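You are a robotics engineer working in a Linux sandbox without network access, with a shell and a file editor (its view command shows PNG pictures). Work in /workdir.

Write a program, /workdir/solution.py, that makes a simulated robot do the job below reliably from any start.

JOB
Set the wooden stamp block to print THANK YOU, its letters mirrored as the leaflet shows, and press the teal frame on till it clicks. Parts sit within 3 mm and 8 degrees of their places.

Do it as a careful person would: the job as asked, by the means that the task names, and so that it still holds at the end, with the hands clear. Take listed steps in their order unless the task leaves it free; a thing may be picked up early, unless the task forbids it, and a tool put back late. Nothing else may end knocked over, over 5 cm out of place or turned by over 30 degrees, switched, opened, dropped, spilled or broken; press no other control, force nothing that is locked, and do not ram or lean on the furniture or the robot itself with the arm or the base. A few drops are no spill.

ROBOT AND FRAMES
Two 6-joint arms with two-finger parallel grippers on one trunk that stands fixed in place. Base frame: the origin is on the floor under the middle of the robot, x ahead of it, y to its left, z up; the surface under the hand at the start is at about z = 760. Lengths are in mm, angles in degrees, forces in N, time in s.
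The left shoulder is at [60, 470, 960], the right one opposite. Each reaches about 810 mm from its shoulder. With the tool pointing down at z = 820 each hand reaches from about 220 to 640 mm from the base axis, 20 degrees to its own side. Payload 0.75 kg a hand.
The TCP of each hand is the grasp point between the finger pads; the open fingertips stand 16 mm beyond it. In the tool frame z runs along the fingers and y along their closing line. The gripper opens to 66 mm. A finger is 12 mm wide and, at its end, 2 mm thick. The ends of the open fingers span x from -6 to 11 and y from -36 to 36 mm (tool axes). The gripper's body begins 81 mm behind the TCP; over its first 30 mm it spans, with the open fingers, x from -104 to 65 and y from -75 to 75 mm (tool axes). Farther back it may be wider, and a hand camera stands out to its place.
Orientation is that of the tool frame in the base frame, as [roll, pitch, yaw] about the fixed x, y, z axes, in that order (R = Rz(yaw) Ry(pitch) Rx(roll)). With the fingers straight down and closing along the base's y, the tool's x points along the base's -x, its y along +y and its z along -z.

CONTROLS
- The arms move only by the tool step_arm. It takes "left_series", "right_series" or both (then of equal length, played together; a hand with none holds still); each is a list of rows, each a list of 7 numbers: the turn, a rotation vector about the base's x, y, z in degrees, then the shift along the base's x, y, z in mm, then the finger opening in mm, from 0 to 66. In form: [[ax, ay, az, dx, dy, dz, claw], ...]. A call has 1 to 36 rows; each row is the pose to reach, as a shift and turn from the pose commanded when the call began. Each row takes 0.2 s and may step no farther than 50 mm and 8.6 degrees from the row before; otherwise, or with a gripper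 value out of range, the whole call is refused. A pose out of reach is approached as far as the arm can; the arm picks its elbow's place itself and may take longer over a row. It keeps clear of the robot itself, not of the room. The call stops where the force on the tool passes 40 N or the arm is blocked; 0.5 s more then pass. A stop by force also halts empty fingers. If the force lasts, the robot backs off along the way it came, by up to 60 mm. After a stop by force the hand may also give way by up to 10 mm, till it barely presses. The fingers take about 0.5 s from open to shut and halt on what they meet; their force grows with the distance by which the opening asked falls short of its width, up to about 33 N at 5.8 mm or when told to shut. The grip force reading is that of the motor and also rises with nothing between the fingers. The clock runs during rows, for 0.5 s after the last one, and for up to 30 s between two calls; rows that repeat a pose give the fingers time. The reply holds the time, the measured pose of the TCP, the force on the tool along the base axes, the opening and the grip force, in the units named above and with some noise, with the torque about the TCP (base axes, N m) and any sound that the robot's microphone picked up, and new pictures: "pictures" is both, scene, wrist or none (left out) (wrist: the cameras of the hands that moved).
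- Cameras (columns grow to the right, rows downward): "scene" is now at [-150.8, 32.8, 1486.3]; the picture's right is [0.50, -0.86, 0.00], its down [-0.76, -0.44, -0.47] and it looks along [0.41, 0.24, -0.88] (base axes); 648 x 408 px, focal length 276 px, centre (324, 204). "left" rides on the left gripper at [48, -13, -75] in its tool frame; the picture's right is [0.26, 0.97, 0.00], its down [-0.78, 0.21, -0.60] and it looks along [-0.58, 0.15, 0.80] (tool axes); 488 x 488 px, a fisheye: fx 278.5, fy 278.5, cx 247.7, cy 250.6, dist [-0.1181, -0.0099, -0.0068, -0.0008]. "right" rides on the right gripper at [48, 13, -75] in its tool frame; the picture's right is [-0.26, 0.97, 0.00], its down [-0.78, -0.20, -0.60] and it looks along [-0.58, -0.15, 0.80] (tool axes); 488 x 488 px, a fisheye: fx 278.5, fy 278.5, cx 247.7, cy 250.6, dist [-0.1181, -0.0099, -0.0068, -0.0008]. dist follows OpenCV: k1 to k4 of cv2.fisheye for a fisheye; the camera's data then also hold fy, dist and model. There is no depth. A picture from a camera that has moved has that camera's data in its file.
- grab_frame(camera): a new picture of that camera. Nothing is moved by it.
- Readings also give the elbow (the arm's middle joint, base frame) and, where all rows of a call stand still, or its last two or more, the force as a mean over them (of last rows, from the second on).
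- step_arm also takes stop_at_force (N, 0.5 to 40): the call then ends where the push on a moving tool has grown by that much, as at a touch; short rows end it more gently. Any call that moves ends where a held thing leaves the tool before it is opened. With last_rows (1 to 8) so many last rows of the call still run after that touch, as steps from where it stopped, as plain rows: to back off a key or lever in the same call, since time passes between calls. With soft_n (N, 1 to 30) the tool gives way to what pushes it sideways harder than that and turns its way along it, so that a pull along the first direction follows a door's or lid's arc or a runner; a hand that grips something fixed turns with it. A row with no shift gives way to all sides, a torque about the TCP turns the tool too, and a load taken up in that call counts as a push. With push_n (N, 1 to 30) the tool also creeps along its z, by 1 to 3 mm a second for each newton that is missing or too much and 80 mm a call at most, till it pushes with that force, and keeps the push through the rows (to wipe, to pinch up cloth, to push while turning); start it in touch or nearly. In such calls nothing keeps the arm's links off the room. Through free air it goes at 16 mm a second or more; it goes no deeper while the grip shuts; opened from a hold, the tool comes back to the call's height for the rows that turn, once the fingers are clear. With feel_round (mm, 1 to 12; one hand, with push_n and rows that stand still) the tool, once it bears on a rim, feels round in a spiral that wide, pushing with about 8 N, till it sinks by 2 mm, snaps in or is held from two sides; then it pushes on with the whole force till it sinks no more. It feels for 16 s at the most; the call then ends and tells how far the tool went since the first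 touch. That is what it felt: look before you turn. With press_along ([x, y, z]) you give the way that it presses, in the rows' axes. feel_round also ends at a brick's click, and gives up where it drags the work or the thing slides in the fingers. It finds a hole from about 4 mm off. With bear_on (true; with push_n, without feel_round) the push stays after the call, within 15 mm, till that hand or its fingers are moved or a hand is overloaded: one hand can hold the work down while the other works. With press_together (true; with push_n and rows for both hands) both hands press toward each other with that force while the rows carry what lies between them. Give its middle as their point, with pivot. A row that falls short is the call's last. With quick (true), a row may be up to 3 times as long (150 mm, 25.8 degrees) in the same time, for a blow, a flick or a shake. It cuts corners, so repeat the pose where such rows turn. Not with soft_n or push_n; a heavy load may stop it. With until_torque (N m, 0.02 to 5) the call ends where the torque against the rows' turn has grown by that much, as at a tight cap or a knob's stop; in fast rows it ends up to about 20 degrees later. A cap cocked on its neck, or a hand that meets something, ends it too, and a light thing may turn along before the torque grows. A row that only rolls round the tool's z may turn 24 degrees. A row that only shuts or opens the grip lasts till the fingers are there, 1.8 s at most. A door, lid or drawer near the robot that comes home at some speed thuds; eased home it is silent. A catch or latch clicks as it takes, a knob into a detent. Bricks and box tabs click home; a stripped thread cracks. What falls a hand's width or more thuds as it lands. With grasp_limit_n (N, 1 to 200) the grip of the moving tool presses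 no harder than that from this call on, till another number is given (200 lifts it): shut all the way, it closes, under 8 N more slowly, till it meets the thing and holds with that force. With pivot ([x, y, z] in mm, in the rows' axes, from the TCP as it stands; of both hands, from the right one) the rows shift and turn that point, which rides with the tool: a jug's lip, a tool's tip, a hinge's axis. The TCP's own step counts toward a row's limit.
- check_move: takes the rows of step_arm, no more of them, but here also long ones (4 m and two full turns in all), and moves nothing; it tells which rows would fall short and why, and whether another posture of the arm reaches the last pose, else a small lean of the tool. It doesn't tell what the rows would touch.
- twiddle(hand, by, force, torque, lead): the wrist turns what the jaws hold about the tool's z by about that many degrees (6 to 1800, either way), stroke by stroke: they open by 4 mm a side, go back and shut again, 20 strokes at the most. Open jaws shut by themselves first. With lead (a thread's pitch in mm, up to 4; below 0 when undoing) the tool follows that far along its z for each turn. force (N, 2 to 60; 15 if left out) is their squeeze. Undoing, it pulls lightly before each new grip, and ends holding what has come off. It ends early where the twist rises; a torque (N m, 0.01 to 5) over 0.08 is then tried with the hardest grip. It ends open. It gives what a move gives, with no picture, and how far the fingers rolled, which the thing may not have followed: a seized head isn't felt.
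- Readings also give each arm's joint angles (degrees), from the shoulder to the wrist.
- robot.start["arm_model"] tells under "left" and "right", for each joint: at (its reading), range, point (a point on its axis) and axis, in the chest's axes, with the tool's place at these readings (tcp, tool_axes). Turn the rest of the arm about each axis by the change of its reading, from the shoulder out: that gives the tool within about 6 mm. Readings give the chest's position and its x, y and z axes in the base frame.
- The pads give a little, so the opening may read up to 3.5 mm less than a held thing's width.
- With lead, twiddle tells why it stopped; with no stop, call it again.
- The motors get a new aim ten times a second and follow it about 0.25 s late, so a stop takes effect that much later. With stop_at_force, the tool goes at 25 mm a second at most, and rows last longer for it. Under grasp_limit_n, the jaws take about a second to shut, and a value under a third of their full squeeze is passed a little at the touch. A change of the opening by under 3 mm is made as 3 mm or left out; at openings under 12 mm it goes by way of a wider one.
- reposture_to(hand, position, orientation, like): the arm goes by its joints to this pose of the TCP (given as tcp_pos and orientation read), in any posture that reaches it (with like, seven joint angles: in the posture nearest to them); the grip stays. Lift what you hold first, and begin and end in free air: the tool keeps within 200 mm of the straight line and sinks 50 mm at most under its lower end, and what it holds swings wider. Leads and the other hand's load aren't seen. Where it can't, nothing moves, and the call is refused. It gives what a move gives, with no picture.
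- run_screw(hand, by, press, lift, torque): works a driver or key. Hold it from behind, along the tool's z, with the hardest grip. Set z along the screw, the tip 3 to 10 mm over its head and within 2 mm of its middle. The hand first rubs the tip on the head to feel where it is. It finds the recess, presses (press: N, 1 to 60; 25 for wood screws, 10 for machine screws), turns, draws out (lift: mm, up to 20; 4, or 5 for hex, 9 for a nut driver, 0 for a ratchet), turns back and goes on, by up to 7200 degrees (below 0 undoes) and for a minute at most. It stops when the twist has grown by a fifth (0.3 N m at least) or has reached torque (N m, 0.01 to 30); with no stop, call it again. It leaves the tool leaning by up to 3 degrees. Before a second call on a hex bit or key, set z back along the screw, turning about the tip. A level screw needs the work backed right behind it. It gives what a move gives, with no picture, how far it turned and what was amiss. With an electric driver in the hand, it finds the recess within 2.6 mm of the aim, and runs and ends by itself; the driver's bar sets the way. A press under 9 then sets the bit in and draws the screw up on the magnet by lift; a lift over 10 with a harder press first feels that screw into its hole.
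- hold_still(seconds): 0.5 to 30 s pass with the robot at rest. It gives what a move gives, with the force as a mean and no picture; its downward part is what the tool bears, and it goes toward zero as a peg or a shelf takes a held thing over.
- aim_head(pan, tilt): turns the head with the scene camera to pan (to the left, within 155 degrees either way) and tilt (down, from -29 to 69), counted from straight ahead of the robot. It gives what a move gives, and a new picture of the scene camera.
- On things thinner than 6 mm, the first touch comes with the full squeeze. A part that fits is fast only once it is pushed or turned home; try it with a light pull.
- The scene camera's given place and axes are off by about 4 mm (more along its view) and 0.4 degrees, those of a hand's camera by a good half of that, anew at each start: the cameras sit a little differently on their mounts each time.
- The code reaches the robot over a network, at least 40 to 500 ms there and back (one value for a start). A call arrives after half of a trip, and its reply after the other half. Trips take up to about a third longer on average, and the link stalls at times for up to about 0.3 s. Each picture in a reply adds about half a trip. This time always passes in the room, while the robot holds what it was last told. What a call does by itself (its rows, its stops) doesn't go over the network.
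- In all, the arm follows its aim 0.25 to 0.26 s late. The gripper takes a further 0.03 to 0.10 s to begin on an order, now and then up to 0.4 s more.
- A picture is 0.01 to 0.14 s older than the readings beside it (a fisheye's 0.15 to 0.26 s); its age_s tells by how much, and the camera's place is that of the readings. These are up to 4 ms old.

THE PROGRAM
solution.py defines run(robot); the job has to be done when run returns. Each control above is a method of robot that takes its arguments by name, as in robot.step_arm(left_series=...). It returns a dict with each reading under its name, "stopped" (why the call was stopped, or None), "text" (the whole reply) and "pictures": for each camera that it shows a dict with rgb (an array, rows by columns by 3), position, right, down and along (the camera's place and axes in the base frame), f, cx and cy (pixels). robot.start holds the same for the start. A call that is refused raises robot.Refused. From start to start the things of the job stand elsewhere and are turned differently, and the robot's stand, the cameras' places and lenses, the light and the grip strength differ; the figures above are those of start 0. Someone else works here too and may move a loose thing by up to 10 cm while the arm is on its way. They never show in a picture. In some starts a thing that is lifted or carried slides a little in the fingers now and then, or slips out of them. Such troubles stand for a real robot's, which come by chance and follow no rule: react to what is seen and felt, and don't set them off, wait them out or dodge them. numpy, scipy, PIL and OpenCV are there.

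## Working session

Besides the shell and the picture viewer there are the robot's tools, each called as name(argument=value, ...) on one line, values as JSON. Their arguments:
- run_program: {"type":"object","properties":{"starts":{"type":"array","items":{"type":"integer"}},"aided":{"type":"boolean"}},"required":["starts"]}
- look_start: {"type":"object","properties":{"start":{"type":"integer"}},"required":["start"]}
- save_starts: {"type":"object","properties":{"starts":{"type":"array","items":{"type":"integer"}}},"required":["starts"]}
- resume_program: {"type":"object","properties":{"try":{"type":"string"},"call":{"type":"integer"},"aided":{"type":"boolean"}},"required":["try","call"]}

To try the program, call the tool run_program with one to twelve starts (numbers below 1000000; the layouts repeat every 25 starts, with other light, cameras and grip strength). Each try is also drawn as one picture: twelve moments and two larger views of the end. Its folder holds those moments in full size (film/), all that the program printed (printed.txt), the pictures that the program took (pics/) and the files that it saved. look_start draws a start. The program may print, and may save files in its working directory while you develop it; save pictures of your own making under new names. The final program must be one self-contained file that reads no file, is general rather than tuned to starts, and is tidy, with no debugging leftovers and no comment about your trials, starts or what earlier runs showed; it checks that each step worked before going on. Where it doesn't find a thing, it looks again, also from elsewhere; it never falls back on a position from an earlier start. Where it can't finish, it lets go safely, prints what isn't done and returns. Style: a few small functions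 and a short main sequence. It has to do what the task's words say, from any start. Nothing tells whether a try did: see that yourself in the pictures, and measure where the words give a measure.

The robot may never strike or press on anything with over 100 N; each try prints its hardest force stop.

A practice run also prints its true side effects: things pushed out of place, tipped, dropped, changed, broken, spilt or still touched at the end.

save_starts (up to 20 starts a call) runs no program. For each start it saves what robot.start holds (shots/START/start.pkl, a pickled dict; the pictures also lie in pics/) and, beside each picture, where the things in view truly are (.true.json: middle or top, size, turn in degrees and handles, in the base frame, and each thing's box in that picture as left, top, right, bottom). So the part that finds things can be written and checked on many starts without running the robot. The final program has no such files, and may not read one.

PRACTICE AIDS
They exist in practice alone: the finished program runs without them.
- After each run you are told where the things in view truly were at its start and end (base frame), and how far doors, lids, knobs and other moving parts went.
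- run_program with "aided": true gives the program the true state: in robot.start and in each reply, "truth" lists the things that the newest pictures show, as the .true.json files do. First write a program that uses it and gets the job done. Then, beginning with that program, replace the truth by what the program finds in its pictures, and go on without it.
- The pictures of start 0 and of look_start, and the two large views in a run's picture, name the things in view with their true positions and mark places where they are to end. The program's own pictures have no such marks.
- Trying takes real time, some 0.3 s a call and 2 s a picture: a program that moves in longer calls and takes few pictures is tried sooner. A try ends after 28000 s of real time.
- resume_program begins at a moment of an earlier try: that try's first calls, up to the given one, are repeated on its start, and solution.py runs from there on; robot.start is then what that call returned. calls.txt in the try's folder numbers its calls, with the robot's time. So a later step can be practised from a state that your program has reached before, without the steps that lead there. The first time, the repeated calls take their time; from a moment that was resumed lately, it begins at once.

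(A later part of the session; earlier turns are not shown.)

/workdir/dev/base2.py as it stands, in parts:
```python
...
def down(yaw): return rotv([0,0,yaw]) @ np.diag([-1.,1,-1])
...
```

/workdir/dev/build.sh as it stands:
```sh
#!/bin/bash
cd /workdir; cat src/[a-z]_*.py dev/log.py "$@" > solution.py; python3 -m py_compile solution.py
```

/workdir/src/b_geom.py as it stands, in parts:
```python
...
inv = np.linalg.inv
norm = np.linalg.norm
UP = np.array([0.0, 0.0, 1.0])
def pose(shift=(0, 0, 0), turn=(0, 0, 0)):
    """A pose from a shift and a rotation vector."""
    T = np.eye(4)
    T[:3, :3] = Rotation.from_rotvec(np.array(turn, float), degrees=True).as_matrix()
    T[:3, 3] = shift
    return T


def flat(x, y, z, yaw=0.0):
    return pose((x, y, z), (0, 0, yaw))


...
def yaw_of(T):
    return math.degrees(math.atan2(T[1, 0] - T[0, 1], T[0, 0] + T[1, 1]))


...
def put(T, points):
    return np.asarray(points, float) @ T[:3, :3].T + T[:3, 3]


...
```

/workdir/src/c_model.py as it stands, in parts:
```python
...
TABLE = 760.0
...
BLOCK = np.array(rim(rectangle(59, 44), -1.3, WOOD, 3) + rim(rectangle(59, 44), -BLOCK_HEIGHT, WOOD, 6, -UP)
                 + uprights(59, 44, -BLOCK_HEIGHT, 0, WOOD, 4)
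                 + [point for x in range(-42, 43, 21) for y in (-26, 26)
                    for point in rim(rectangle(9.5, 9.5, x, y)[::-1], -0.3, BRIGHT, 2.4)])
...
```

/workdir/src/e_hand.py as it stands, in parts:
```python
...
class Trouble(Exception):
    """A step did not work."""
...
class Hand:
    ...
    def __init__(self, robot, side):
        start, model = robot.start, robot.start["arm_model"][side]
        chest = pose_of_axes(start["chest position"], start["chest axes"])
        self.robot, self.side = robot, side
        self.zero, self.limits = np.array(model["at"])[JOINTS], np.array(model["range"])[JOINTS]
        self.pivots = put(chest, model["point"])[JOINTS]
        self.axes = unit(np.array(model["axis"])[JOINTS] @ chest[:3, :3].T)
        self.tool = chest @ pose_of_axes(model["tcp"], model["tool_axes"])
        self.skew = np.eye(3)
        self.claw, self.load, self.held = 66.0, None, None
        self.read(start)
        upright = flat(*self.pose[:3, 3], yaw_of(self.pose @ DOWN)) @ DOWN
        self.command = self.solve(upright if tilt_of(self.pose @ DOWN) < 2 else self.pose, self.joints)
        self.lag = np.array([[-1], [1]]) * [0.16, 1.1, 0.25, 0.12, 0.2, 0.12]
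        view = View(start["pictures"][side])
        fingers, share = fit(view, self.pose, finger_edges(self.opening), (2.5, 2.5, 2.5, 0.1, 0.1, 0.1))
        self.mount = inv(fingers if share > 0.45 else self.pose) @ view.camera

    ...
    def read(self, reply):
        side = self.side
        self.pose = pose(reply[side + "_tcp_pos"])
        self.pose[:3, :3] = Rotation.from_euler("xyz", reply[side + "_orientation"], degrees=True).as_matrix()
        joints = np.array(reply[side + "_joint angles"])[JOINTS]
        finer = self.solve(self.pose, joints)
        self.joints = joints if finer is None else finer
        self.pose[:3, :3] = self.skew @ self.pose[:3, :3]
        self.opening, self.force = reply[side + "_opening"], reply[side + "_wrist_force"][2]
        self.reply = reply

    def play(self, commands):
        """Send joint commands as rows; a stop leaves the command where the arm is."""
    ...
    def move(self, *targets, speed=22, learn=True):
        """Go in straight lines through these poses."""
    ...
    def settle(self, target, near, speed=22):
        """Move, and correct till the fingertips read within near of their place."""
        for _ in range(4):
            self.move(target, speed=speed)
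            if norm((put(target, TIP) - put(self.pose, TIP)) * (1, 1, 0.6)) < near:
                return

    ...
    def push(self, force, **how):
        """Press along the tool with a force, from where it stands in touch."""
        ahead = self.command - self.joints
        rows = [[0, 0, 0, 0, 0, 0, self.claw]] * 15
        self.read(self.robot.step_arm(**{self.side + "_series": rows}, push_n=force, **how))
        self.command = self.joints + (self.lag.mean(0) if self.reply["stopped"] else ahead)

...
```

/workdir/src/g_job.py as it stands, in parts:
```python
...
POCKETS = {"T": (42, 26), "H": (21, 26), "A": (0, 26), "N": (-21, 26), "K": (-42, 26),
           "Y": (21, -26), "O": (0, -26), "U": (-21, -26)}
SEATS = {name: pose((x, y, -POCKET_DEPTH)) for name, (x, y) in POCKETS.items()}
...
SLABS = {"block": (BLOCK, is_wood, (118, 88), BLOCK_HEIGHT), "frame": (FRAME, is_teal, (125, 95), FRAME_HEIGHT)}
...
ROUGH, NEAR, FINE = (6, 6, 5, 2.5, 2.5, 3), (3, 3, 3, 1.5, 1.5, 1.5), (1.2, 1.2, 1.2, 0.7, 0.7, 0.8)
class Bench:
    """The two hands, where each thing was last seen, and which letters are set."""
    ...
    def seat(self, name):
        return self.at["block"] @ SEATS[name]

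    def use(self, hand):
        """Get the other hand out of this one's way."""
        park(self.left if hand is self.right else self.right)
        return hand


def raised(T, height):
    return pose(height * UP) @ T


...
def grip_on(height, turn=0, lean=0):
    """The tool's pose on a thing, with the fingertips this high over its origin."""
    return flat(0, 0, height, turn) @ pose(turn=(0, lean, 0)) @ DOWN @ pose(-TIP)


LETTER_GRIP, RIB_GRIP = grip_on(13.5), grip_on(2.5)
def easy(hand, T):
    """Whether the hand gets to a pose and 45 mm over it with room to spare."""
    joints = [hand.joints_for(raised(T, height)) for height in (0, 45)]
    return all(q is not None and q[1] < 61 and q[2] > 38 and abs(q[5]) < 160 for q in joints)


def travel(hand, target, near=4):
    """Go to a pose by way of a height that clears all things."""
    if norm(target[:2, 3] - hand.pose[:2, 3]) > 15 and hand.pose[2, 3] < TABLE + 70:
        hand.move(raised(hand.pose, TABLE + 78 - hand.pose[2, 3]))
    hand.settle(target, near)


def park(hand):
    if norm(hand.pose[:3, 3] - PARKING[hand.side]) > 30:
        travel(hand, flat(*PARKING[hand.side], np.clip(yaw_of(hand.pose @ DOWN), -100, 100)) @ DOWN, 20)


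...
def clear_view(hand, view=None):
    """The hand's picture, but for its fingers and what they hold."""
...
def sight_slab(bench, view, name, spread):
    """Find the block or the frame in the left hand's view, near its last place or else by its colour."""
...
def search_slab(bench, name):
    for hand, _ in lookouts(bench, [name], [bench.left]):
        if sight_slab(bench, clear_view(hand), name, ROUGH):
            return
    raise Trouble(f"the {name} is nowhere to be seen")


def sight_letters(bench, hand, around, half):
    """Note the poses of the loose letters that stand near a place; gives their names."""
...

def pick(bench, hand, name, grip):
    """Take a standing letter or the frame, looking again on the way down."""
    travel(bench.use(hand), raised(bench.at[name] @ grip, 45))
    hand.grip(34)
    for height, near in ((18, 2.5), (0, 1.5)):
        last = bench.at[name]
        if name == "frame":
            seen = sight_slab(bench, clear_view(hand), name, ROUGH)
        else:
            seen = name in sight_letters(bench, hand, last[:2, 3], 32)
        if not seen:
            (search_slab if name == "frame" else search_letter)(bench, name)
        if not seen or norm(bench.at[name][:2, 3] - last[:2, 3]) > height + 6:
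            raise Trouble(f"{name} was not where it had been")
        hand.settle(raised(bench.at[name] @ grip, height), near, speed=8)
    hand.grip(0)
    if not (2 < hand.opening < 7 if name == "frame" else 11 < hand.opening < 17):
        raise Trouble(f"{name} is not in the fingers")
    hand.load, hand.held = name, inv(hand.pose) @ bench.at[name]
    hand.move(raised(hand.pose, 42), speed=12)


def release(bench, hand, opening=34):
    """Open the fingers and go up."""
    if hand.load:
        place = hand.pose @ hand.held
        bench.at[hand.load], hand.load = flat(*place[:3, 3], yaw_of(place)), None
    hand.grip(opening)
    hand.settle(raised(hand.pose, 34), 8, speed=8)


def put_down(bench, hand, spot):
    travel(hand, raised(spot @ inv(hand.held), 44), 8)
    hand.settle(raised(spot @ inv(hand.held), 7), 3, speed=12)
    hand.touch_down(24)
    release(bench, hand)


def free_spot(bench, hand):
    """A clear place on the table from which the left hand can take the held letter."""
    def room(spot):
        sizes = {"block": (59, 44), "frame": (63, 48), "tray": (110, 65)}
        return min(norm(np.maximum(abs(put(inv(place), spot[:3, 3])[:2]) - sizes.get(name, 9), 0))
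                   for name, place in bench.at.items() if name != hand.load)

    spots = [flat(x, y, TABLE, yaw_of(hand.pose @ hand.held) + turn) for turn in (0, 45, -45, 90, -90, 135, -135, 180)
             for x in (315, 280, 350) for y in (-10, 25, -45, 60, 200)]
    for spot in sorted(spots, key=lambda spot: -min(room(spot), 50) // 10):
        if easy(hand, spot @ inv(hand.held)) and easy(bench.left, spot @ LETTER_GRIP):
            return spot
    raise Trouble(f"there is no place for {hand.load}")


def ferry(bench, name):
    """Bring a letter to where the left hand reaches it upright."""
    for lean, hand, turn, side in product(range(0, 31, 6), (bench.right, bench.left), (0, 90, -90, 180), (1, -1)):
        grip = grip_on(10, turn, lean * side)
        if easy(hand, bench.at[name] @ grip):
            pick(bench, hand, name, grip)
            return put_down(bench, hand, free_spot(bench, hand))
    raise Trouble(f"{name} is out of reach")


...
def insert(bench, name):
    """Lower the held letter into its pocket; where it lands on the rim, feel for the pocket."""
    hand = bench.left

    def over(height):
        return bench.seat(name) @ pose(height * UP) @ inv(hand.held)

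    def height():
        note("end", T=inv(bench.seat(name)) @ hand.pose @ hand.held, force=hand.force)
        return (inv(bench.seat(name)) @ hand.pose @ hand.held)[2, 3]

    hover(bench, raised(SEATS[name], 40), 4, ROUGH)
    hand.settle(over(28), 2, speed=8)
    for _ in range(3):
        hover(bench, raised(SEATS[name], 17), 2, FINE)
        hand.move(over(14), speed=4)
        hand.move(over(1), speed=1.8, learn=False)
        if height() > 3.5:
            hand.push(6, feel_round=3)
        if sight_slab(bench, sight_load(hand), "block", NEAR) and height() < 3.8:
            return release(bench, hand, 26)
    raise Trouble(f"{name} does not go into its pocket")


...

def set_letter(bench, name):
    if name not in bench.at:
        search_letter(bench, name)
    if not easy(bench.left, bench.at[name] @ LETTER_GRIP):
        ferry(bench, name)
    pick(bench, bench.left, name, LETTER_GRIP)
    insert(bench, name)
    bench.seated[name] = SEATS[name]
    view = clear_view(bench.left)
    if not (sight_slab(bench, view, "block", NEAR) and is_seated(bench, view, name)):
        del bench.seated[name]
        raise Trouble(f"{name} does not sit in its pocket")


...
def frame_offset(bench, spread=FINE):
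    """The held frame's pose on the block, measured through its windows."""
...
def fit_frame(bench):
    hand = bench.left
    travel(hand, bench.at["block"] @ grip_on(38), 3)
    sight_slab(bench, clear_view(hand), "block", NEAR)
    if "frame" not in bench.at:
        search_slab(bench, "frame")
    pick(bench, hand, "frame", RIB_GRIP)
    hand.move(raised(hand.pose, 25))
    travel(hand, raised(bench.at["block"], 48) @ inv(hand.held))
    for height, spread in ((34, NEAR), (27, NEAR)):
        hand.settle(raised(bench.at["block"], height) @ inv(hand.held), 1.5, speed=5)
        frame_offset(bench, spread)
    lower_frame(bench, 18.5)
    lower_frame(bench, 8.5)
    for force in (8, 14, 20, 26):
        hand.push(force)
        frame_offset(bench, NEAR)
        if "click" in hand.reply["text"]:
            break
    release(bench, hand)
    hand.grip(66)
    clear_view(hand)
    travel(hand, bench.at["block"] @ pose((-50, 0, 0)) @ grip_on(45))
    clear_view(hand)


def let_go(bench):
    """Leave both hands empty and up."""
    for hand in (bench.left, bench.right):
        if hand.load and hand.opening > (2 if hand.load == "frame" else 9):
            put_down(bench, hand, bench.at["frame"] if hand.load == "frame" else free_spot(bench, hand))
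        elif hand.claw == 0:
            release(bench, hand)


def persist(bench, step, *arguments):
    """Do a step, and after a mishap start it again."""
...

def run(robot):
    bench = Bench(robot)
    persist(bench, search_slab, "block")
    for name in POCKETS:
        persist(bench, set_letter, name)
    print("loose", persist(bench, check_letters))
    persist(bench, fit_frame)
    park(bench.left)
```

```bash
cd /workdir; python3 - <<'EOF'
s=open('src/e_hand.py').read()
s=s.replace('''        self.reply = reply
''','''        self.reply = reply
        self.sounds += str(reply.get("heard") or "")
''').replace('''self.claw, self.load, self.held = 66.0, None, None''','''self.claw, self.load, self.held, self.sounds = 66.0, None, None, ""''')
open('src/e_hand.py','w').write(s)
s=open('src/g_job.py').read()
def sub(a,b,new):
    global s
    i=s.index(a); j=s.index(b,i) if b else len(s); s=s[:i]+new+s[j:]
s=s.replace('''    hand.grip(34)
    for height, near''','''    hand.grip(14 if name == "frame" else 34)
    for height, near''')
s=s.replace('''def release(bench, hand, opening=34):
    """Open the fingers and go up."""
''','''def release(bench, hand):
    """Open the fingers and go up."""
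    opening = 12.5 if hand.load == "frame" else 28
''').replace("release(bench, hand, 26)","release(bench, hand)")
sub("def free_spot(","def ferry(",'''def room(bench, points, but):
    """How far these points are from the things on the bench, but for one."""
    sizes = {"block": (59, 44), "frame": (63, 48), "tray": (110, 65)}
    return min(norm(np.maximum(abs(put(inv(place), points)[..., :2]) - sizes.get(name, 9), 0), axis=-1).min()
               for name, place in bench.at.items() if name != but and name not in bench.seated)


def free_spot(bench, hand):
    """A clear place on the table from which the left hand can take the held letter."""
    spots = [flat(x, y, TABLE, yaw_of(hand.pose @ hand.held) + turn) for turn in (0, 45, -45, 90, -90, 135, -135, 180)
             for x in (315, 280, 350) for y in (-10, 25, -45, 60, 200)]
    for spot in sorted(spots, key=lambda spot: -min(room(bench, spot[:3, 3], hand.load), 50) // 10):
        if easy(hand, spot @ inv(hand.held)) and easy(bench.left, spot @ LETTER_GRIP):
            return spot
    raise Trouble(f"there is no place for {hand.load}")


def draw_block_near(bench):
    """Slide the block into the left hand's reach, held by the wall of an empty corner pocket."""
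    hand, block = bench.use(bench.left), bench.at["block"]
    corners = [(x, y) for x in (-1, 1) for y in (-1, 1) if (42 * x, 26 * y) not in map(POCKETS.get, bench.seated)]
    grips = [pose(wall) @ grip_on(-4, turn + flip, lean) for lean in (0, 8, -8, 16, -16, 24, -24) for flip in (0, 180)
             for x, y in corners for wall, turn in (((42 * x, 39.7 * y, 0), 0), ((55.2 * x, 26 * y, 0), 90))]
    grip = next((grip for grip in grips if easy(hand, block @ grip)), None)
    pockets, outline = put(block, [seat[:3, 3] for seat in SEATS.values()]), put(block, BLOCK[:, 0])
    shifts = [np.array([x, y, 0]) for x in range(0, -151, -10) for y in range(-20, 111, 10)]
    shifts = [shift for shift in shifts if norm((pockets + shift - hand.pivots[1])[:, :2], axis=1).max() < 566]
    if grip is None or not shifts:
        raise Trouble("the block is out of reach")
    shift = min(shifts, key=lambda shift: norm(shift) - 5 * min(room(bench, outline + shift, "block"), 20))
    approach(bench, hand, "block", grip, 20)
    hand.grip(0)
    hand.move(pose(shift + 2 * UP) @ hand.pose, speed=5, learn=False)
    bench.at["block"] = pose(shift) @ bench.at["block"]
    release(bench, hand)
    search_slab(bench, "block")


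''')
sub("def pick(","def release(",'''def approach(bench, hand, name, grip, opening):
    """Bring the open fingers round a thing, looking again on the way down."""
    travel(bench.use(hand), raised(bench.at[name] @ grip, 45))
    hand.grip(opening)
    for height, near in ((18, 2.5), (0, 1.5)):
        last = bench.at[name]
        if name in SLABS:
            seen = sight_slab(bench, clear_view(hand), name, ROUGH)
        else:
            seen = name in sight_letters(bench, hand, last[:2, 3], 32)
        if not seen:
            (search_slab if name in SLABS else search_letter)(bench, name)
        if not seen or norm(bench.at[name][:2, 3] - last[:2, 3]) > height + 6:
            raise Trouble(f"{name} was not where it had been")
        hand.settle(raised(bench.at[name] @ grip, height), near, speed=8)


def pick(bench, hand, name, grip):
    """Lift a standing letter or the frame."""
    approach(bench, hand, name, grip, 15 if name == "frame" else 34)
    hand.grip(0)
    if not (2 < hand.opening < 7 if name == "frame" else 11 < hand.opening < 17):
        raise Trouble(f"{name} is not in the fingers")
    hand.load, hand.held = name, inv(hand.pose) @ bench.at[name]
    hand.move(raised(hand.pose, 42), speed=12)


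''')
s=s.replace('''def set_letter(bench, name):
''','''def set_letter(bench, name):
    if not all(easy(bench.left, bench.seat(letter) @ LETTER_GRIP) for letter in POCKETS if letter not in bench.seated):
        draw_block_near(bench)
''')
sub("    for force in (8, 14","def let_go(",'''    hand.sounds = ""
    for force in (10, 17, 24, 30):
        if not latched(hand):
            hand.push(force)
    hand.push(3)
    frame_offset(bench, NEAR)
    release(bench, hand)
    if not latched(hand):
        raise Trouble("the frame has not clicked home")


def latched(hand):
    return max(hand.sounds.rfind("snap"), hand.sounds.rfind("click")) > hand.sounds.rfind("pop")


''')
sub("def run(",None,'''def run(robot):
    bench = Bench(robot)
    persist(bench, search_slab, "block")
    for name in POCKETS:
        persist(bench, set_letter, name)
    print("loose", persist(bench, check_letters))
    persist(bench, fit_frame)
    park(bench.left)
    print("done")
''')
open('src/g_job.py','w').write(s)
EOF
dev/build.sh
```

```text
(no output)
```

run_program(starts=[15,23,4,5,6,7])

```text
start 15: the program ran to its end; ended at 674 s after 390 calls; force stops 0; side effects: none; picture: runs/019_start15/film.png
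truly, at the start (base frame, mm): wooden stamp block middle [514.0, 157.0, 772.0], turned -77.0 degrees; letter a block middle [470.0, 22.0, 776.0], turned -90.0 degrees; letter h block middle [470.0, -26.0, 776.0], turned -90.0 degrees; letter k block middle [470.0, -74.0, 776.0], turned -90.0 degrees; letter n block middle [470.0, -122.0, 776.0], turned -90.0 degrees; letter o block middle [420.0, 22.0, 776.0], turned -90.0 degrees; letter t block middle [420.0, -26.0, 776.0], turned -90.0 degrees; letter u block middle [420.0, -74.0, 776.0], turned -90.0 degrees; letter y block middle [420.0, -122.0, 776.0], turned -90.0 degrees; teal keeper frame middle [373.0, 346.0, 770.0], turned -124.0 degrees; green type tray middle [445.0, -50.0, 765.0], turned -90.0 degrees; scalloped lunch box front wall middle [363.0, -452.0, 913.0], turned to 71.9 degrees (shut 0.0, open 90.0); scalloped lunch box right front flap middle [272.0, -487.0, 899.0], turned to 82.6 degrees (shut 0.0, open 90.0); scalloped lunch box left front flap middle [457.0, -479.0, 900.0], turned to 82.5 degrees (shut 0.0, open 90.0); scalloped lunch box middle [365.0, -503.0, 820.0], turned -178.0 degrees; scalloped lunch box right wall middle [265.0, -529.0, 845.0], turned to 69.4 degrees (shut 0.0, open 90.0)
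truly, at the end (base frame, mm): wooden stamp block middle [494.0, 187.0, 772.0], turned -77.0 degrees; letter a block middle [519.0, 192.0, 790.0], turned -77.0 degrees; letter k block middle [510.0, 233.0, 790.0], turned -77.0 degrees; letter n block middle [515.0, 213.0, 790.0], turned -77.0 degrees; letter o block middle [469.0, 181.0, 790.0], turned -77.0 degrees; letter u block middle [464.0, 201.0, 790.0], turned -77.0 degrees; letter y block middle [474.0, 160.0, 790.0], turned -77.0 degrees; teal keeper frame middle [494.0, 187.0, 788.0], turned -77.0 degrees; scalloped lunch box front wall middle [363.0, -452.0, 913.0], turned to 71.9 degrees (shut 0.0, open 90.0); scalloped lunch box right front flap middle [272.0, -487.0, 899.0], turned to 82.6 degrees (shut 0.0, open 90.0); scalloped lunch box middle [365.0, -503.0, 820.0], turned -178.0 degrees; scalloped lunch box right wall middle [265.0, -529.0, 845.0], turned to 69.4 degrees (shut 0.0, open 90.0); scalloped lunch box left wall middle [468.0, -521.0, 845.0], turned to 69.0 degrees (shut 0.0, open 90.0); green type tray middle [445.0, -50.0, 765.0], turned -90.0 degrees; rubber stamp middle [605.0, -395.0, 799.0], turned -82.0 degrees; scalloped lunch box right back flap middle [276.0, -598.0, 794.0], turned to 77.7 degrees (shut 0.0, open 90.0)
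truly, parts that move: scalloped lunch box front wall turns from 0 (shut) to 90 (open) degrees: 71.9 at the start, 71.9 to 71.9 on the way, 71.9 at the end; scalloped lunch box right front flap turns from 0 (shut) to 90 (open) degrees: 82.6 at the start, 82.6 to 82.6 on the way, 82.6 at the end; scalloped lunch box left front flap turns from 0 (shut) to 90 (open) degrees: 82.5 at the start, 82.5 to 82.5 on the way, 82.5 at the end; scalloped lunch box right wall turns from 0 (shut) to 90 (open) degrees: 69.4 at the start, 69.4 to 69.4 on the way, 69.4 at the end; scalloped lunch box left wall turns from 0 (shut) to 90 (open) degrees: 69 at the start, 69 to 69 on the way, 69 at the end; scalloped lunch box right back flap turns from 0 (shut) to 90 (open) degrees: 77.7 at the start, 77.7 to 77.7 on the way, 77.7 at the end
loose []
done
cpu 11

start 23: the program ran to its end; ended at 783 s after 419 calls; force stops 0; side effects: none; picture: runs/019_start23/film.png
truly, at the start (base frame, mm): wooden stamp block middle [445.0, 86.0, 772.0], turned -106.0 degrees; letter a block middle [474.0, -73.0, 776.0], turned -94.0 degrees; letter h block middle [471.0, -121.0, 776.0], turned -94.0 degrees; letter k block middle [468.0, -169.0, 776.0], turned -94.0 degrees; letter n block middle [465.0, -217.0, 776.0], turned -94.0 degrees; letter o block middle [425.0, -70.0, 776.0], turned -94.0 degrees; letter t block middle [421.0, -118.0, 776.0], turned -94.0 degrees; letter u block middle [418.0, -166.0, 776.0], turned -94.0 degrees; letter y block middle [415.0, -214.0, 776.0], turned -94.0 degrees; teal keeper frame middle [457.0, 252.0, 772.0], turned 111.0 degrees; green type tray middle [445.0, -144.0, 765.0], turned -94.0 degrees; scalloped lunch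 box front wall middle [363.0, -552.0, 913.0], turned to 71.9 degrees (shut 0.0, open 90.0); scalloped lunch box right front flap middle [272.0, -587.0, 899.0], turned to 82.6 degrees (shut 0.0, open 90.0)
truly, at the end (base frame, mm): wooden stamp block middle [449.0, 92.0, 772.0], turned -105.0 degrees; letter a block middle [474.0, 85.0, 790.0], turned -105.0 degrees; letter h block middle [469.0, 65.0, 790.0], turned -105.0 degrees; letter k block middle [485.0, 125.0, 790.0], turned -105.0 degrees; letter n block middle [479.0, 105.0, 790.0], turned -105.0 degrees; letter o block middle [424.0, 98.0, 790.0], turned -105.0 degrees; letter t block middle [463.0, 45.0, 790.0], turned -105.0 degrees; letter u block middle [429.0, 119.0, 790.0], turned -105.0 degrees; letter y block middle [418.0, 78.0, 790.0], turned -105.0 degrees; teal keeper frame middle [449.0, 92.0, 788.0], turned 75.0 degrees; green type tray middle [445.0, -143.0, 765.0], turned -94.0 degrees; scalloped lunch box front wall middle [363.0, -552.0, 913.0], turned to 71.9 degrees (shut 0.0, open 90.0); scalloped lunch box right front flap middle [272.0, -587.0, 899.0], turned to 82.6 degrees (shut 0.0, open 90.0); scalloped lunch box left front flap middle [457.0, -579.0, 900.0], turned to 82.5 degrees (shut 0.0, open 90.0); scalloped lunch box middle [365.0, -603.0, 820.0], turned -178.0 degrees; scalloped lunch box right wall middle [265.0, -629.0, 845.0], turned to 69.4 degrees (shut 0.0, open 90.0)
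truly, parts that move: scalloped lunch box front wall turns from 0 (shut) to 90 (open) degrees: 71.9 at the start, 71.9 to 71.9 on the way, 71.9 at the end; scalloped lunch box right front flap turns from 0 (shut) to 90 (open) degrees: 82.6 at the start, 82.6 to 82.6 on the way, 82.6 at the end; scalloped lunch box left front flap turns from 0 (shut) to 90 (open) degrees: 82.5 at the start, 82.5 to 82.5 on the way, 82.5 at the end; scalloped lunch box right wall turns from 0 (shut) to 90 (open) degrees: 69.4 at the start, 69.4 to 69.4 on the way, 69.4 at the end; scalloped lunch box left wall turns from 0 (shut) to 90 (open) degrees: 69 at the start, 69 to 69 on the way, 69 at the end
N was not where it had been
loose []
done
cpu 10

start 4: the program ran to its end; ended at 779 s after 405 calls; force stops 0; side effects: none; picture: runs/019_start4/film.png
truly, at the start (base frame, mm): wooden stamp block middle [498.0, 175.0, 772.0], turned 35.0 degrees; letter a block middle [471.0, 21.0, 776.0], turned -94.0 degrees; letter h block middle [468.0, -27.0, 776.0], turned -94.0 degrees; letter k block middle [465.0, -75.0, 776.0], turned -94.0 degrees; letter n block middle [462.0, -123.0, 776.0], turned -94.0 degrees; letter o block middle [421.0, 24.0, 776.0], turned -94.0 degrees; letter t block middle [418.0, -24.0, 776.0], turned -94.0 degrees; letter u block middle [415.0, -72.0, 776.0], turned -94.0 degrees; letter y block middle [412.0, -120.0, 776.0], turned -94.0 degrees; teal keeper frame middle [471.0, 368.0, 773.0], turned -64.0 degrees; green type tray middle [441.0, -49.0, 765.0], turned -94.0 degrees; scalloped lunch box front wall middle [363.0, -452.0, 913.0], turned to 71.9 degrees (shut 0.0, open 90.0); scalloped lunch box right front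 flap middle [272.0, -487.0, 899.0], turned to 82.6 degrees (shut 0.0, open 90.0); scalloped lunch box left front flap middle [457.0, -479.0, 900.0], turned to 82.5 degrees (shut 0.0, open 90.0); scalloped lunch box middle [365.0, -503.0, 820.0], turned -178.0 degrees; scalloped lunch box right wall middle [265.0, -529.0, 845.0], turned to 69.4 degrees (shut 0.0, open 90.0)
truly, at the end (base frame, mm): wooden stamp block middle [495.0, 178.0, 772.0], turned 36.0 degrees; letter a block middle [479.0, 199.0, 790.0], turned 36.0 degrees; letter h block middle [496.0, 211.0, 790.0], turned 36.0 degrees; letter k block middle [446.0, 174.0, 790.0], turned 36.0 degrees; letter n block middle [462.0, 186.0, 790.0], turned 36.0 degrees; letter o block middle [510.0, 157.0, 790.0], turned 36.0 degrees; letter u block middle [493.0, 145.0, 790.0], turned 36.0 degrees; letter y block middle [527.0, 169.0, 790.0], turned 36.0 degrees; teal keeper frame middle [495.0, 178.0, 788.0], turned 36.0 degrees; scalloped lunch box front wall middle [363.0, -452.0, 913.0], turned to 71.9 degrees (shut 0.0, open 90.0); scalloped lunch box right front flap middle [272.0, -487.0, 899.0], turned to 82.6 degrees (shut 0.0, open 90.0); scalloped lunch box middle [365.0, -503.0, 820.0], turned -178.0 degrees; scalloped lunch box right wall middle [265.0, -529.0, 845.0], turned to 69.4 degrees (shut 0.0, open 90.0); scalloped lunch box left wall middle [468.0, -521.0, 845.0], turned to 69.0 degrees (shut 0.0, open 90.0); green type tray middle [441.0, -49.0, 765.0], turned -94.0 degrees; rubber stamp middle [605.0, -395.0, 799.0], turned -82.0 degrees
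truly, parts that move: scalloped lunch box front wall turns from 0 (shut) to 90 (open) degrees: 71.9 at the start, 71.9 to 71.9 on the way, 71.9 at the end; scalloped lunch box right front flap turns from 0 (shut) to 90 (open) degrees: 82.6 at the start, 82.6 to 82.6 on the way, 82.6 at the end; scalloped lunch box left front flap turns from 0 (shut) to 90 (open) degrees: 82.5 at the start, 82.5 to 82.5 on the way, 82.5 at the end; scalloped lunch box right wall turns from 0 (shut) to 90 (open) degrees: 69.4 at the start, 69.4 to 69.4 on the way, 69.4 at the end; scalloped lunch box left wall turns from 0 (shut) to 90 (open) degrees: 69 at the start, 69 to 69 on the way, 69 at the end
loose []
done
cpu 12

start 5: the program ran to its end; ended at 765 s after 397 calls; force stops 0; side effects: none; picture: runs/019_start5/film.png
truly, at the start (base frame, mm): wooden stamp block middle [408.0, 168.0, 772.0], turned 65.0 degrees; letter a block middle [470.0, 22.0, 776.0], turned -90.0 degrees; letter h block middle [470.0, -26.0, 776.0], turned -90.0 degrees; letter k block middle [470.0, -74.0, 776.0], turned -90.0 degrees; letter n block middle [470.0, -122.0, 776.0], turned -90.0 degrees; letter o block middle [420.0, 22.0, 776.0], turned -90.0 degrees; letter t block middle [420.0, -26.0, 776.0], turned -90.0 degrees; letter u block middle [420.0, -74.0, 776.0], turned -90.0 degrees; letter y block middle [420.0, -122.0, 776.0], turned -90.0 degrees; teal keeper frame middle [464.0, 351.0, 772.0], turned 86.0 degrees; green type tray middle [445.0, -50.0, 765.0], turned -90.0 degrees; scalloped lunch box front wall middle [363.0, -452.0, 913.0], turned to 71.9 degrees (shut 0.0, open 90.0); scalloped lunch box left front flap middle [456.0, -479.0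, 900.0], turned to 82.5 degrees (shut 0.0, open 90.0); scalloped lunch box right front flap middle [272.0, -487.0, 899.0], turned to 82.6 degrees (shut 0.0, open 90.0); rubber stamp middle [605.0, -395.0, 799.0], turned -82.0 degrees; scalloped lunch box middle [365.0, -503.0, 820.0], turned -178.0 degrees
truly, at the end (base frame, mm): wooden stamp block middle [407.0, 170.0, 772.0], turned 67.0 degrees; letter a block middle [431.0, 161.0, 790.0], turned -113.0 degrees; letter h block middle [423.0, 141.0, 790.0], turned -112.0 degrees; letter k block middle [447.0, 199.0, 790.0], turned -112.0 degrees; letter n block middle [439.0, 180.0, 790.0], turned -112.0 degrees; letter o block middle [383.0, 181.0, 790.0], turned -113.0 degrees; letter t block middle [415.0, 122.0, 790.0], turned -113.0 degrees; letter u block middle [391.0, 200.0, 790.0], turned -112.0 degrees; letter y block middle [375.0, 161.0, 790.0], turned -112.0 degrees; teal keeper frame middle [407.0, 170.0, 788.0], turned 67.0 degrees; scalloped lunch box front wall middle [363.0, -452.0, 913.0], turned to 71.9 degrees (shut 0.0, open 90.0); scalloped lunch box right front flap middle [272.0, -487.0, 899.0], turned to 82.6 degrees (shut 0.0, open 90.0); scalloped lunch box middle [365.0, -503.0, 820.0], turned -178.0 degrees; scalloped lunch box right wall middle [265.0, -529.0, 845.0], turned to 69.4 degrees (shut 0.0, open 90.0); green type tray middle [445.0, -50.0, 765.0], turned -90.0 degrees; rubber stamp middle [605.0, -395.0, 799.0], turned -82.0 degrees
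truly, parts that move: scalloped lunch box front wall turns from 0 (shut) to 90 (open) degrees: 71.9 at the start, 71.9 to 71.9 on the way, 71.9 at the end; scalloped lunch box left front flap turns from 0 (shut) to 90 (open) degrees: 82.5 at the start, 82.5 to 82.5 on the way, 82.5 at the end; scalloped lunch box right front flap turns from 0 (shut) to 90 (open) degrees: 82.6 at the start, 82.6 to 82.6 on the way, 82.6 at the end; scalloped lunch box right wall turns from 0 (shut) to 90 (open) degrees: 69.4 at the start, 69.4 to 69.4 on the way, 69.4 at the end; scalloped lunch box left wall turns from 0 (shut) to 90 (open) degrees: 69 at the start, 69 to 69 on the way, 69 at the end
loose []
done
cpu 12

start 6: the program ran to its end; ended at 717 s after 410 calls; force stops 0; side effects: none; picture: runs/019_start6/film.png
truly, at the start (base frame, mm): wooden stamp block middle [395.0, 145.0, 772.0], turned -11.0 degrees; letter a block middle [470.0, 22.0, 776.0], turned -90.0 degrees; letter h block middle [470.0, -26.0, 776.0], turned -90.0 degrees; letter k block middle [470.0, -74.0, 776.0], turned -90.0 degrees; letter n block middle [470.0, -122.0, 776.0], turned -90.0 degrees; letter o block middle [420.0, 22.0, 776.0], turned -90.0 degrees; letter t block middle [420.0, -26.0, 776.0], turned -90.0 degrees; letter u block middle [420.0, -74.0, 776.0], turned -90.0 degrees; letter y block middle [420.0, -122.0, 776.0], turned -90.0 degrees; teal keeper frame middle [492.0, 437.0, 773.0], turned 45.0 degrees; green type tray middle [445.0, -50.0, 765.0], turned -90.0 degrees; scalloped lunch box front wall middle [363.0, -452.0, 913.0], turned to 71.9 degrees (shut 0.0, open 90.0); scalloped lunch box left front flap middle [456.0, -479.0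, 900.0], turned to 82.5 degrees (shut 0.0, open 90.0); scalloped lunch box right front flap middle [272.0, -487.0, 899.0], turned to 82.6 degrees (shut 0.0, open 90.0); scalloped lunch box middle [365.0, -503.0, 820.0], turned -178.0 degrees; rubber stamp middle [605.0, -395.0, 799.0], turned -82.0 degrees
truly, at the end (base frame, mm): wooden stamp block middle [395.0, 146.0, 772.0], turned -11.0 degrees; letter a block middle [401.0, 172.0, 790.0], turned -11.0 degrees; letter k block middle [360.0, 180.0, 790.0], turned -11.0 degrees; letter n block middle [380.0, 176.0, 790.0], turned -11.0 degrees; letter o block middle [391.0, 121.0, 790.0], turned -11.0 degrees; letter u block middle [370.0, 125.0, 790.0], turned -11.0 degrees; teal keeper frame middle [395.0, 146.0, 788.0], turned -11.0 degrees; scalloped lunch box front wall middle [363.0, -452.0, 913.0], turned to 71.9 degrees (shut 0.0, open 90.0); scalloped lunch box right front flap middle [272.0, -487.0, 899.0], turned to 82.6 degrees (shut 0.0, open 90.0); scalloped lunch box middle [365.0, -503.0, 820.0], turned -178.0 degrees; scalloped lunch box right wall middle [265.0, -529.0, 845.0], turned to 69.4 degrees (shut 0.0, open 90.0); scalloped lunch box left wall middle [468.0, -521.0, 845.0], turned to 69.0 degrees (shut 0.0, open 90.0); green type tray middle [445.0, -50.0, 765.0], turned -90.0 degrees; rubber stamp middle [605.0, -395.0, 799.0], turned -82.0 degrees; scalloped lunch box back wall middle [369.0, -604.0, 770.0], turned to 57.3 degrees (shut 0.0, open 90.0); scalloped lunch box left back flap middle [462.0, -591.0, 794.0], turned to 77.5 degrees (shut 0.0, open 90.0)
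truly, parts that move: scalloped lunch box front wall turns from 0 (shut) to 90 (open) degrees: 71.9 at the start, 71.9 to 71.9 on the way, 71.9 at the end; scalloped lunch box left front flap turns from 0 (shut) to 90 (open) degrees: 82.5 at the start, 82.5 to 82.5 on the way, 82.5 at the end; scalloped lunch box right front flap turns from 0 (shut) to 90 (open) degrees: 82.6 at the start, 82.6 to 82.6 on the way, 82.6 at the end; scalloped lunch box right wall turns from 0 (shut) to 90 (open) degrees: 69.4 at the start, 69.4 to 69.4 on the way, 69.4 at the end; scalloped lunch box left wall turns from 0 (shut) to 90 (open) degrees: 69 at the start, 69 to 69 on the way, 69 at the end; scalloped lunch box back wall turns from 0 (shut) to 90 (open) degrees: 57.3 at the start, 57.3 to 57.3 on the way, 57.3 at the end; scalloped lunch box left back flap turns from 0 (shut) to 90 (open) degrees: 77.5 at the start, 77.5 to 77.5 on the way, 77.5 at the end
loose []
done
cpu 12

start 7: the program ran to its end; ended at 626 s after 384 calls; force stops 0; side effects: stamp frame is still touched; picture: runs/019_start7/film.png
truly, at the start (base frame, mm): wooden stamp block middle [408.0, 178.0, 772.0], turned 134.0 degrees; letter a block middle [470.0, 17.0, 776.0], turned -91.0 degrees; letter h block middle [469.0, -31.0, 776.0], turned -91.0 degrees; letter k block middle [468.0, -79.0, 776.0], turned -91.0 degrees; letter n block middle [466.0, -127.0, 776.0], turned -91.0 degrees; letter o block middle [420.0, 18.0, 776.0], turned -91.0 degrees; letter t block middle [419.0, -30.0, 776.0], turned -91.0 degrees; letter u block middle [418.0, -78.0, 776.0], turned -91.0 degrees; letter y block middle [416.0, -126.0, 776.0], turned -91.0 degrees; teal keeper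 frame middle [472.0, 395.0, 773.0], turned -170.0 degrees; green type tray middle [443.0, -54.0, 765.0], turned -91.0 degrees; scalloped lunch box front wall middle [363.0, -452.0, 913.0], turned to 71.9 degrees (shut 0.0, open 90.0); scalloped lunch box right front flap middle [272.0, -487.0, 899.0], turned to 82.6 degrees (shut 0.0, open 90.0); scalloped lunch box left front flap middle [456.0, -479.0, 900.0], turned to 82.5 degrees (shut 0.0, open 90.0); scalloped lunch box middle [365.0, -503.0, 820.0], turned -178.0 degrees; rubber stamp middle [605.0, -395.0, 799.0], turned -82.0 degrees
truly, at the end (base frame, mm): wooden stamp block middle [400.0, 183.0, 772.0], turned 135.0 degrees; letter a block middle [420.0, 202.0, 791.0], turned -45.0 degrees; letter k block middle [390.0, 231.0, 791.0], turned -44.0 degrees; letter n block middle [405.0, 217.0, 791.0], turned -45.0 degrees; letter o block middle [384.0, 165.0, 791.0], turned -45.0 degrees; letter u block middle [368.0, 179.0, 790.0], turned -45.0 degrees; letter y block middle [398.0, 150.0, 791.0], turned -45.0 degrees; teal keeper frame middle [405.0, 182.0, 801.0], turned 136.0 degrees; scalloped lunch box front wall middle [363.0, -452.0, 913.0], turned to 71.9 degrees (shut 0.0, open 90.0); scalloped lunch box right front flap middle [272.0, -487.0, 899.0], turned to 82.6 degrees (shut 0.0, open 90.0); scalloped lunch box middle [365.0, -503.0, 820.0], turned -178.0 degrees; green type tray middle [443.0, -54.0, 765.0], turned -91.0 degrees; scalloped lunch box right wall middle [265.0, -529.0, 845.0], turned to 69.4 degrees (shut 0.0, open 90.0); scalloped lunch box left wall middle [468.0, -521.0, 845.0], turned to 69.0 degrees (shut 0.0, open 90.0); rubber stamp middle [605.0, -395.0, 799.0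], turned -82.0 degrees; scalloped lunch box back wall middle [369.0, -604.0, 770.0], turned to 57.3 degrees (shut 0.0, open 90.0)
truly, parts that move: scalloped lunch box front wall turns from 0 (shut) to 90 (open) degrees: 71.9 at the start, 71.9 to 71.9 on the way, 71.9 at the end; scalloped lunch box right front flap turns from 0 (shut) to 90 (open) degrees: 82.6 at the start, 82.6 to 82.6 on the way, 82.6 at the end; scalloped lunch box left front flap turns from 0 (shut) to 90 (open) degrees: 82.5 at the start, 82.5 to 82.5 on the way, 82.5 at the end; scalloped lunch box right wall turns from 0 (shut) to 90 (open) degrees: 69.4 at the start, 69.4 to 69.4 on the way, 69.4 at the end; scalloped lunch box left wall turns from 0 (shut) to 90 (open) degrees: 69 at the start, 69 to 69 on the way, 69 at the end; scalloped lunch box back wall turns from 0 (shut) to 90 (open) degrees: 57.3 at the start, 57.3 to 57.3 on the way, 57.3 at the end
loose []
^^^^^^^^^^^^^^
  File "solution.py", line 385, in follow
    self.play(commands + commands[-1:])
    ~~~~~~~~~^^^^^^^^^^^^^^^^^^^^^^^^^^
  File "solution.py", line 370, in play
    self.read(self.robot.step_arm(**{self.side + "_series": rows}))
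              ~~~~~~~~~~~~~~~~~~~^^^^^^^^^^^^^^^^^^^^^^^^^^^^^^^^^
  File "solution.py", line 984, in call
    CALLS[0] += 1; rep = getattr(s._r, k)(**kw)
                         ~~~~~~~~~~~~~~~~^^^^^^
    return self._answer()
           ~~~~~~~~~~~~^^
Refused: row 1 steps farther than a row can; nothing moved

cpu 12
```

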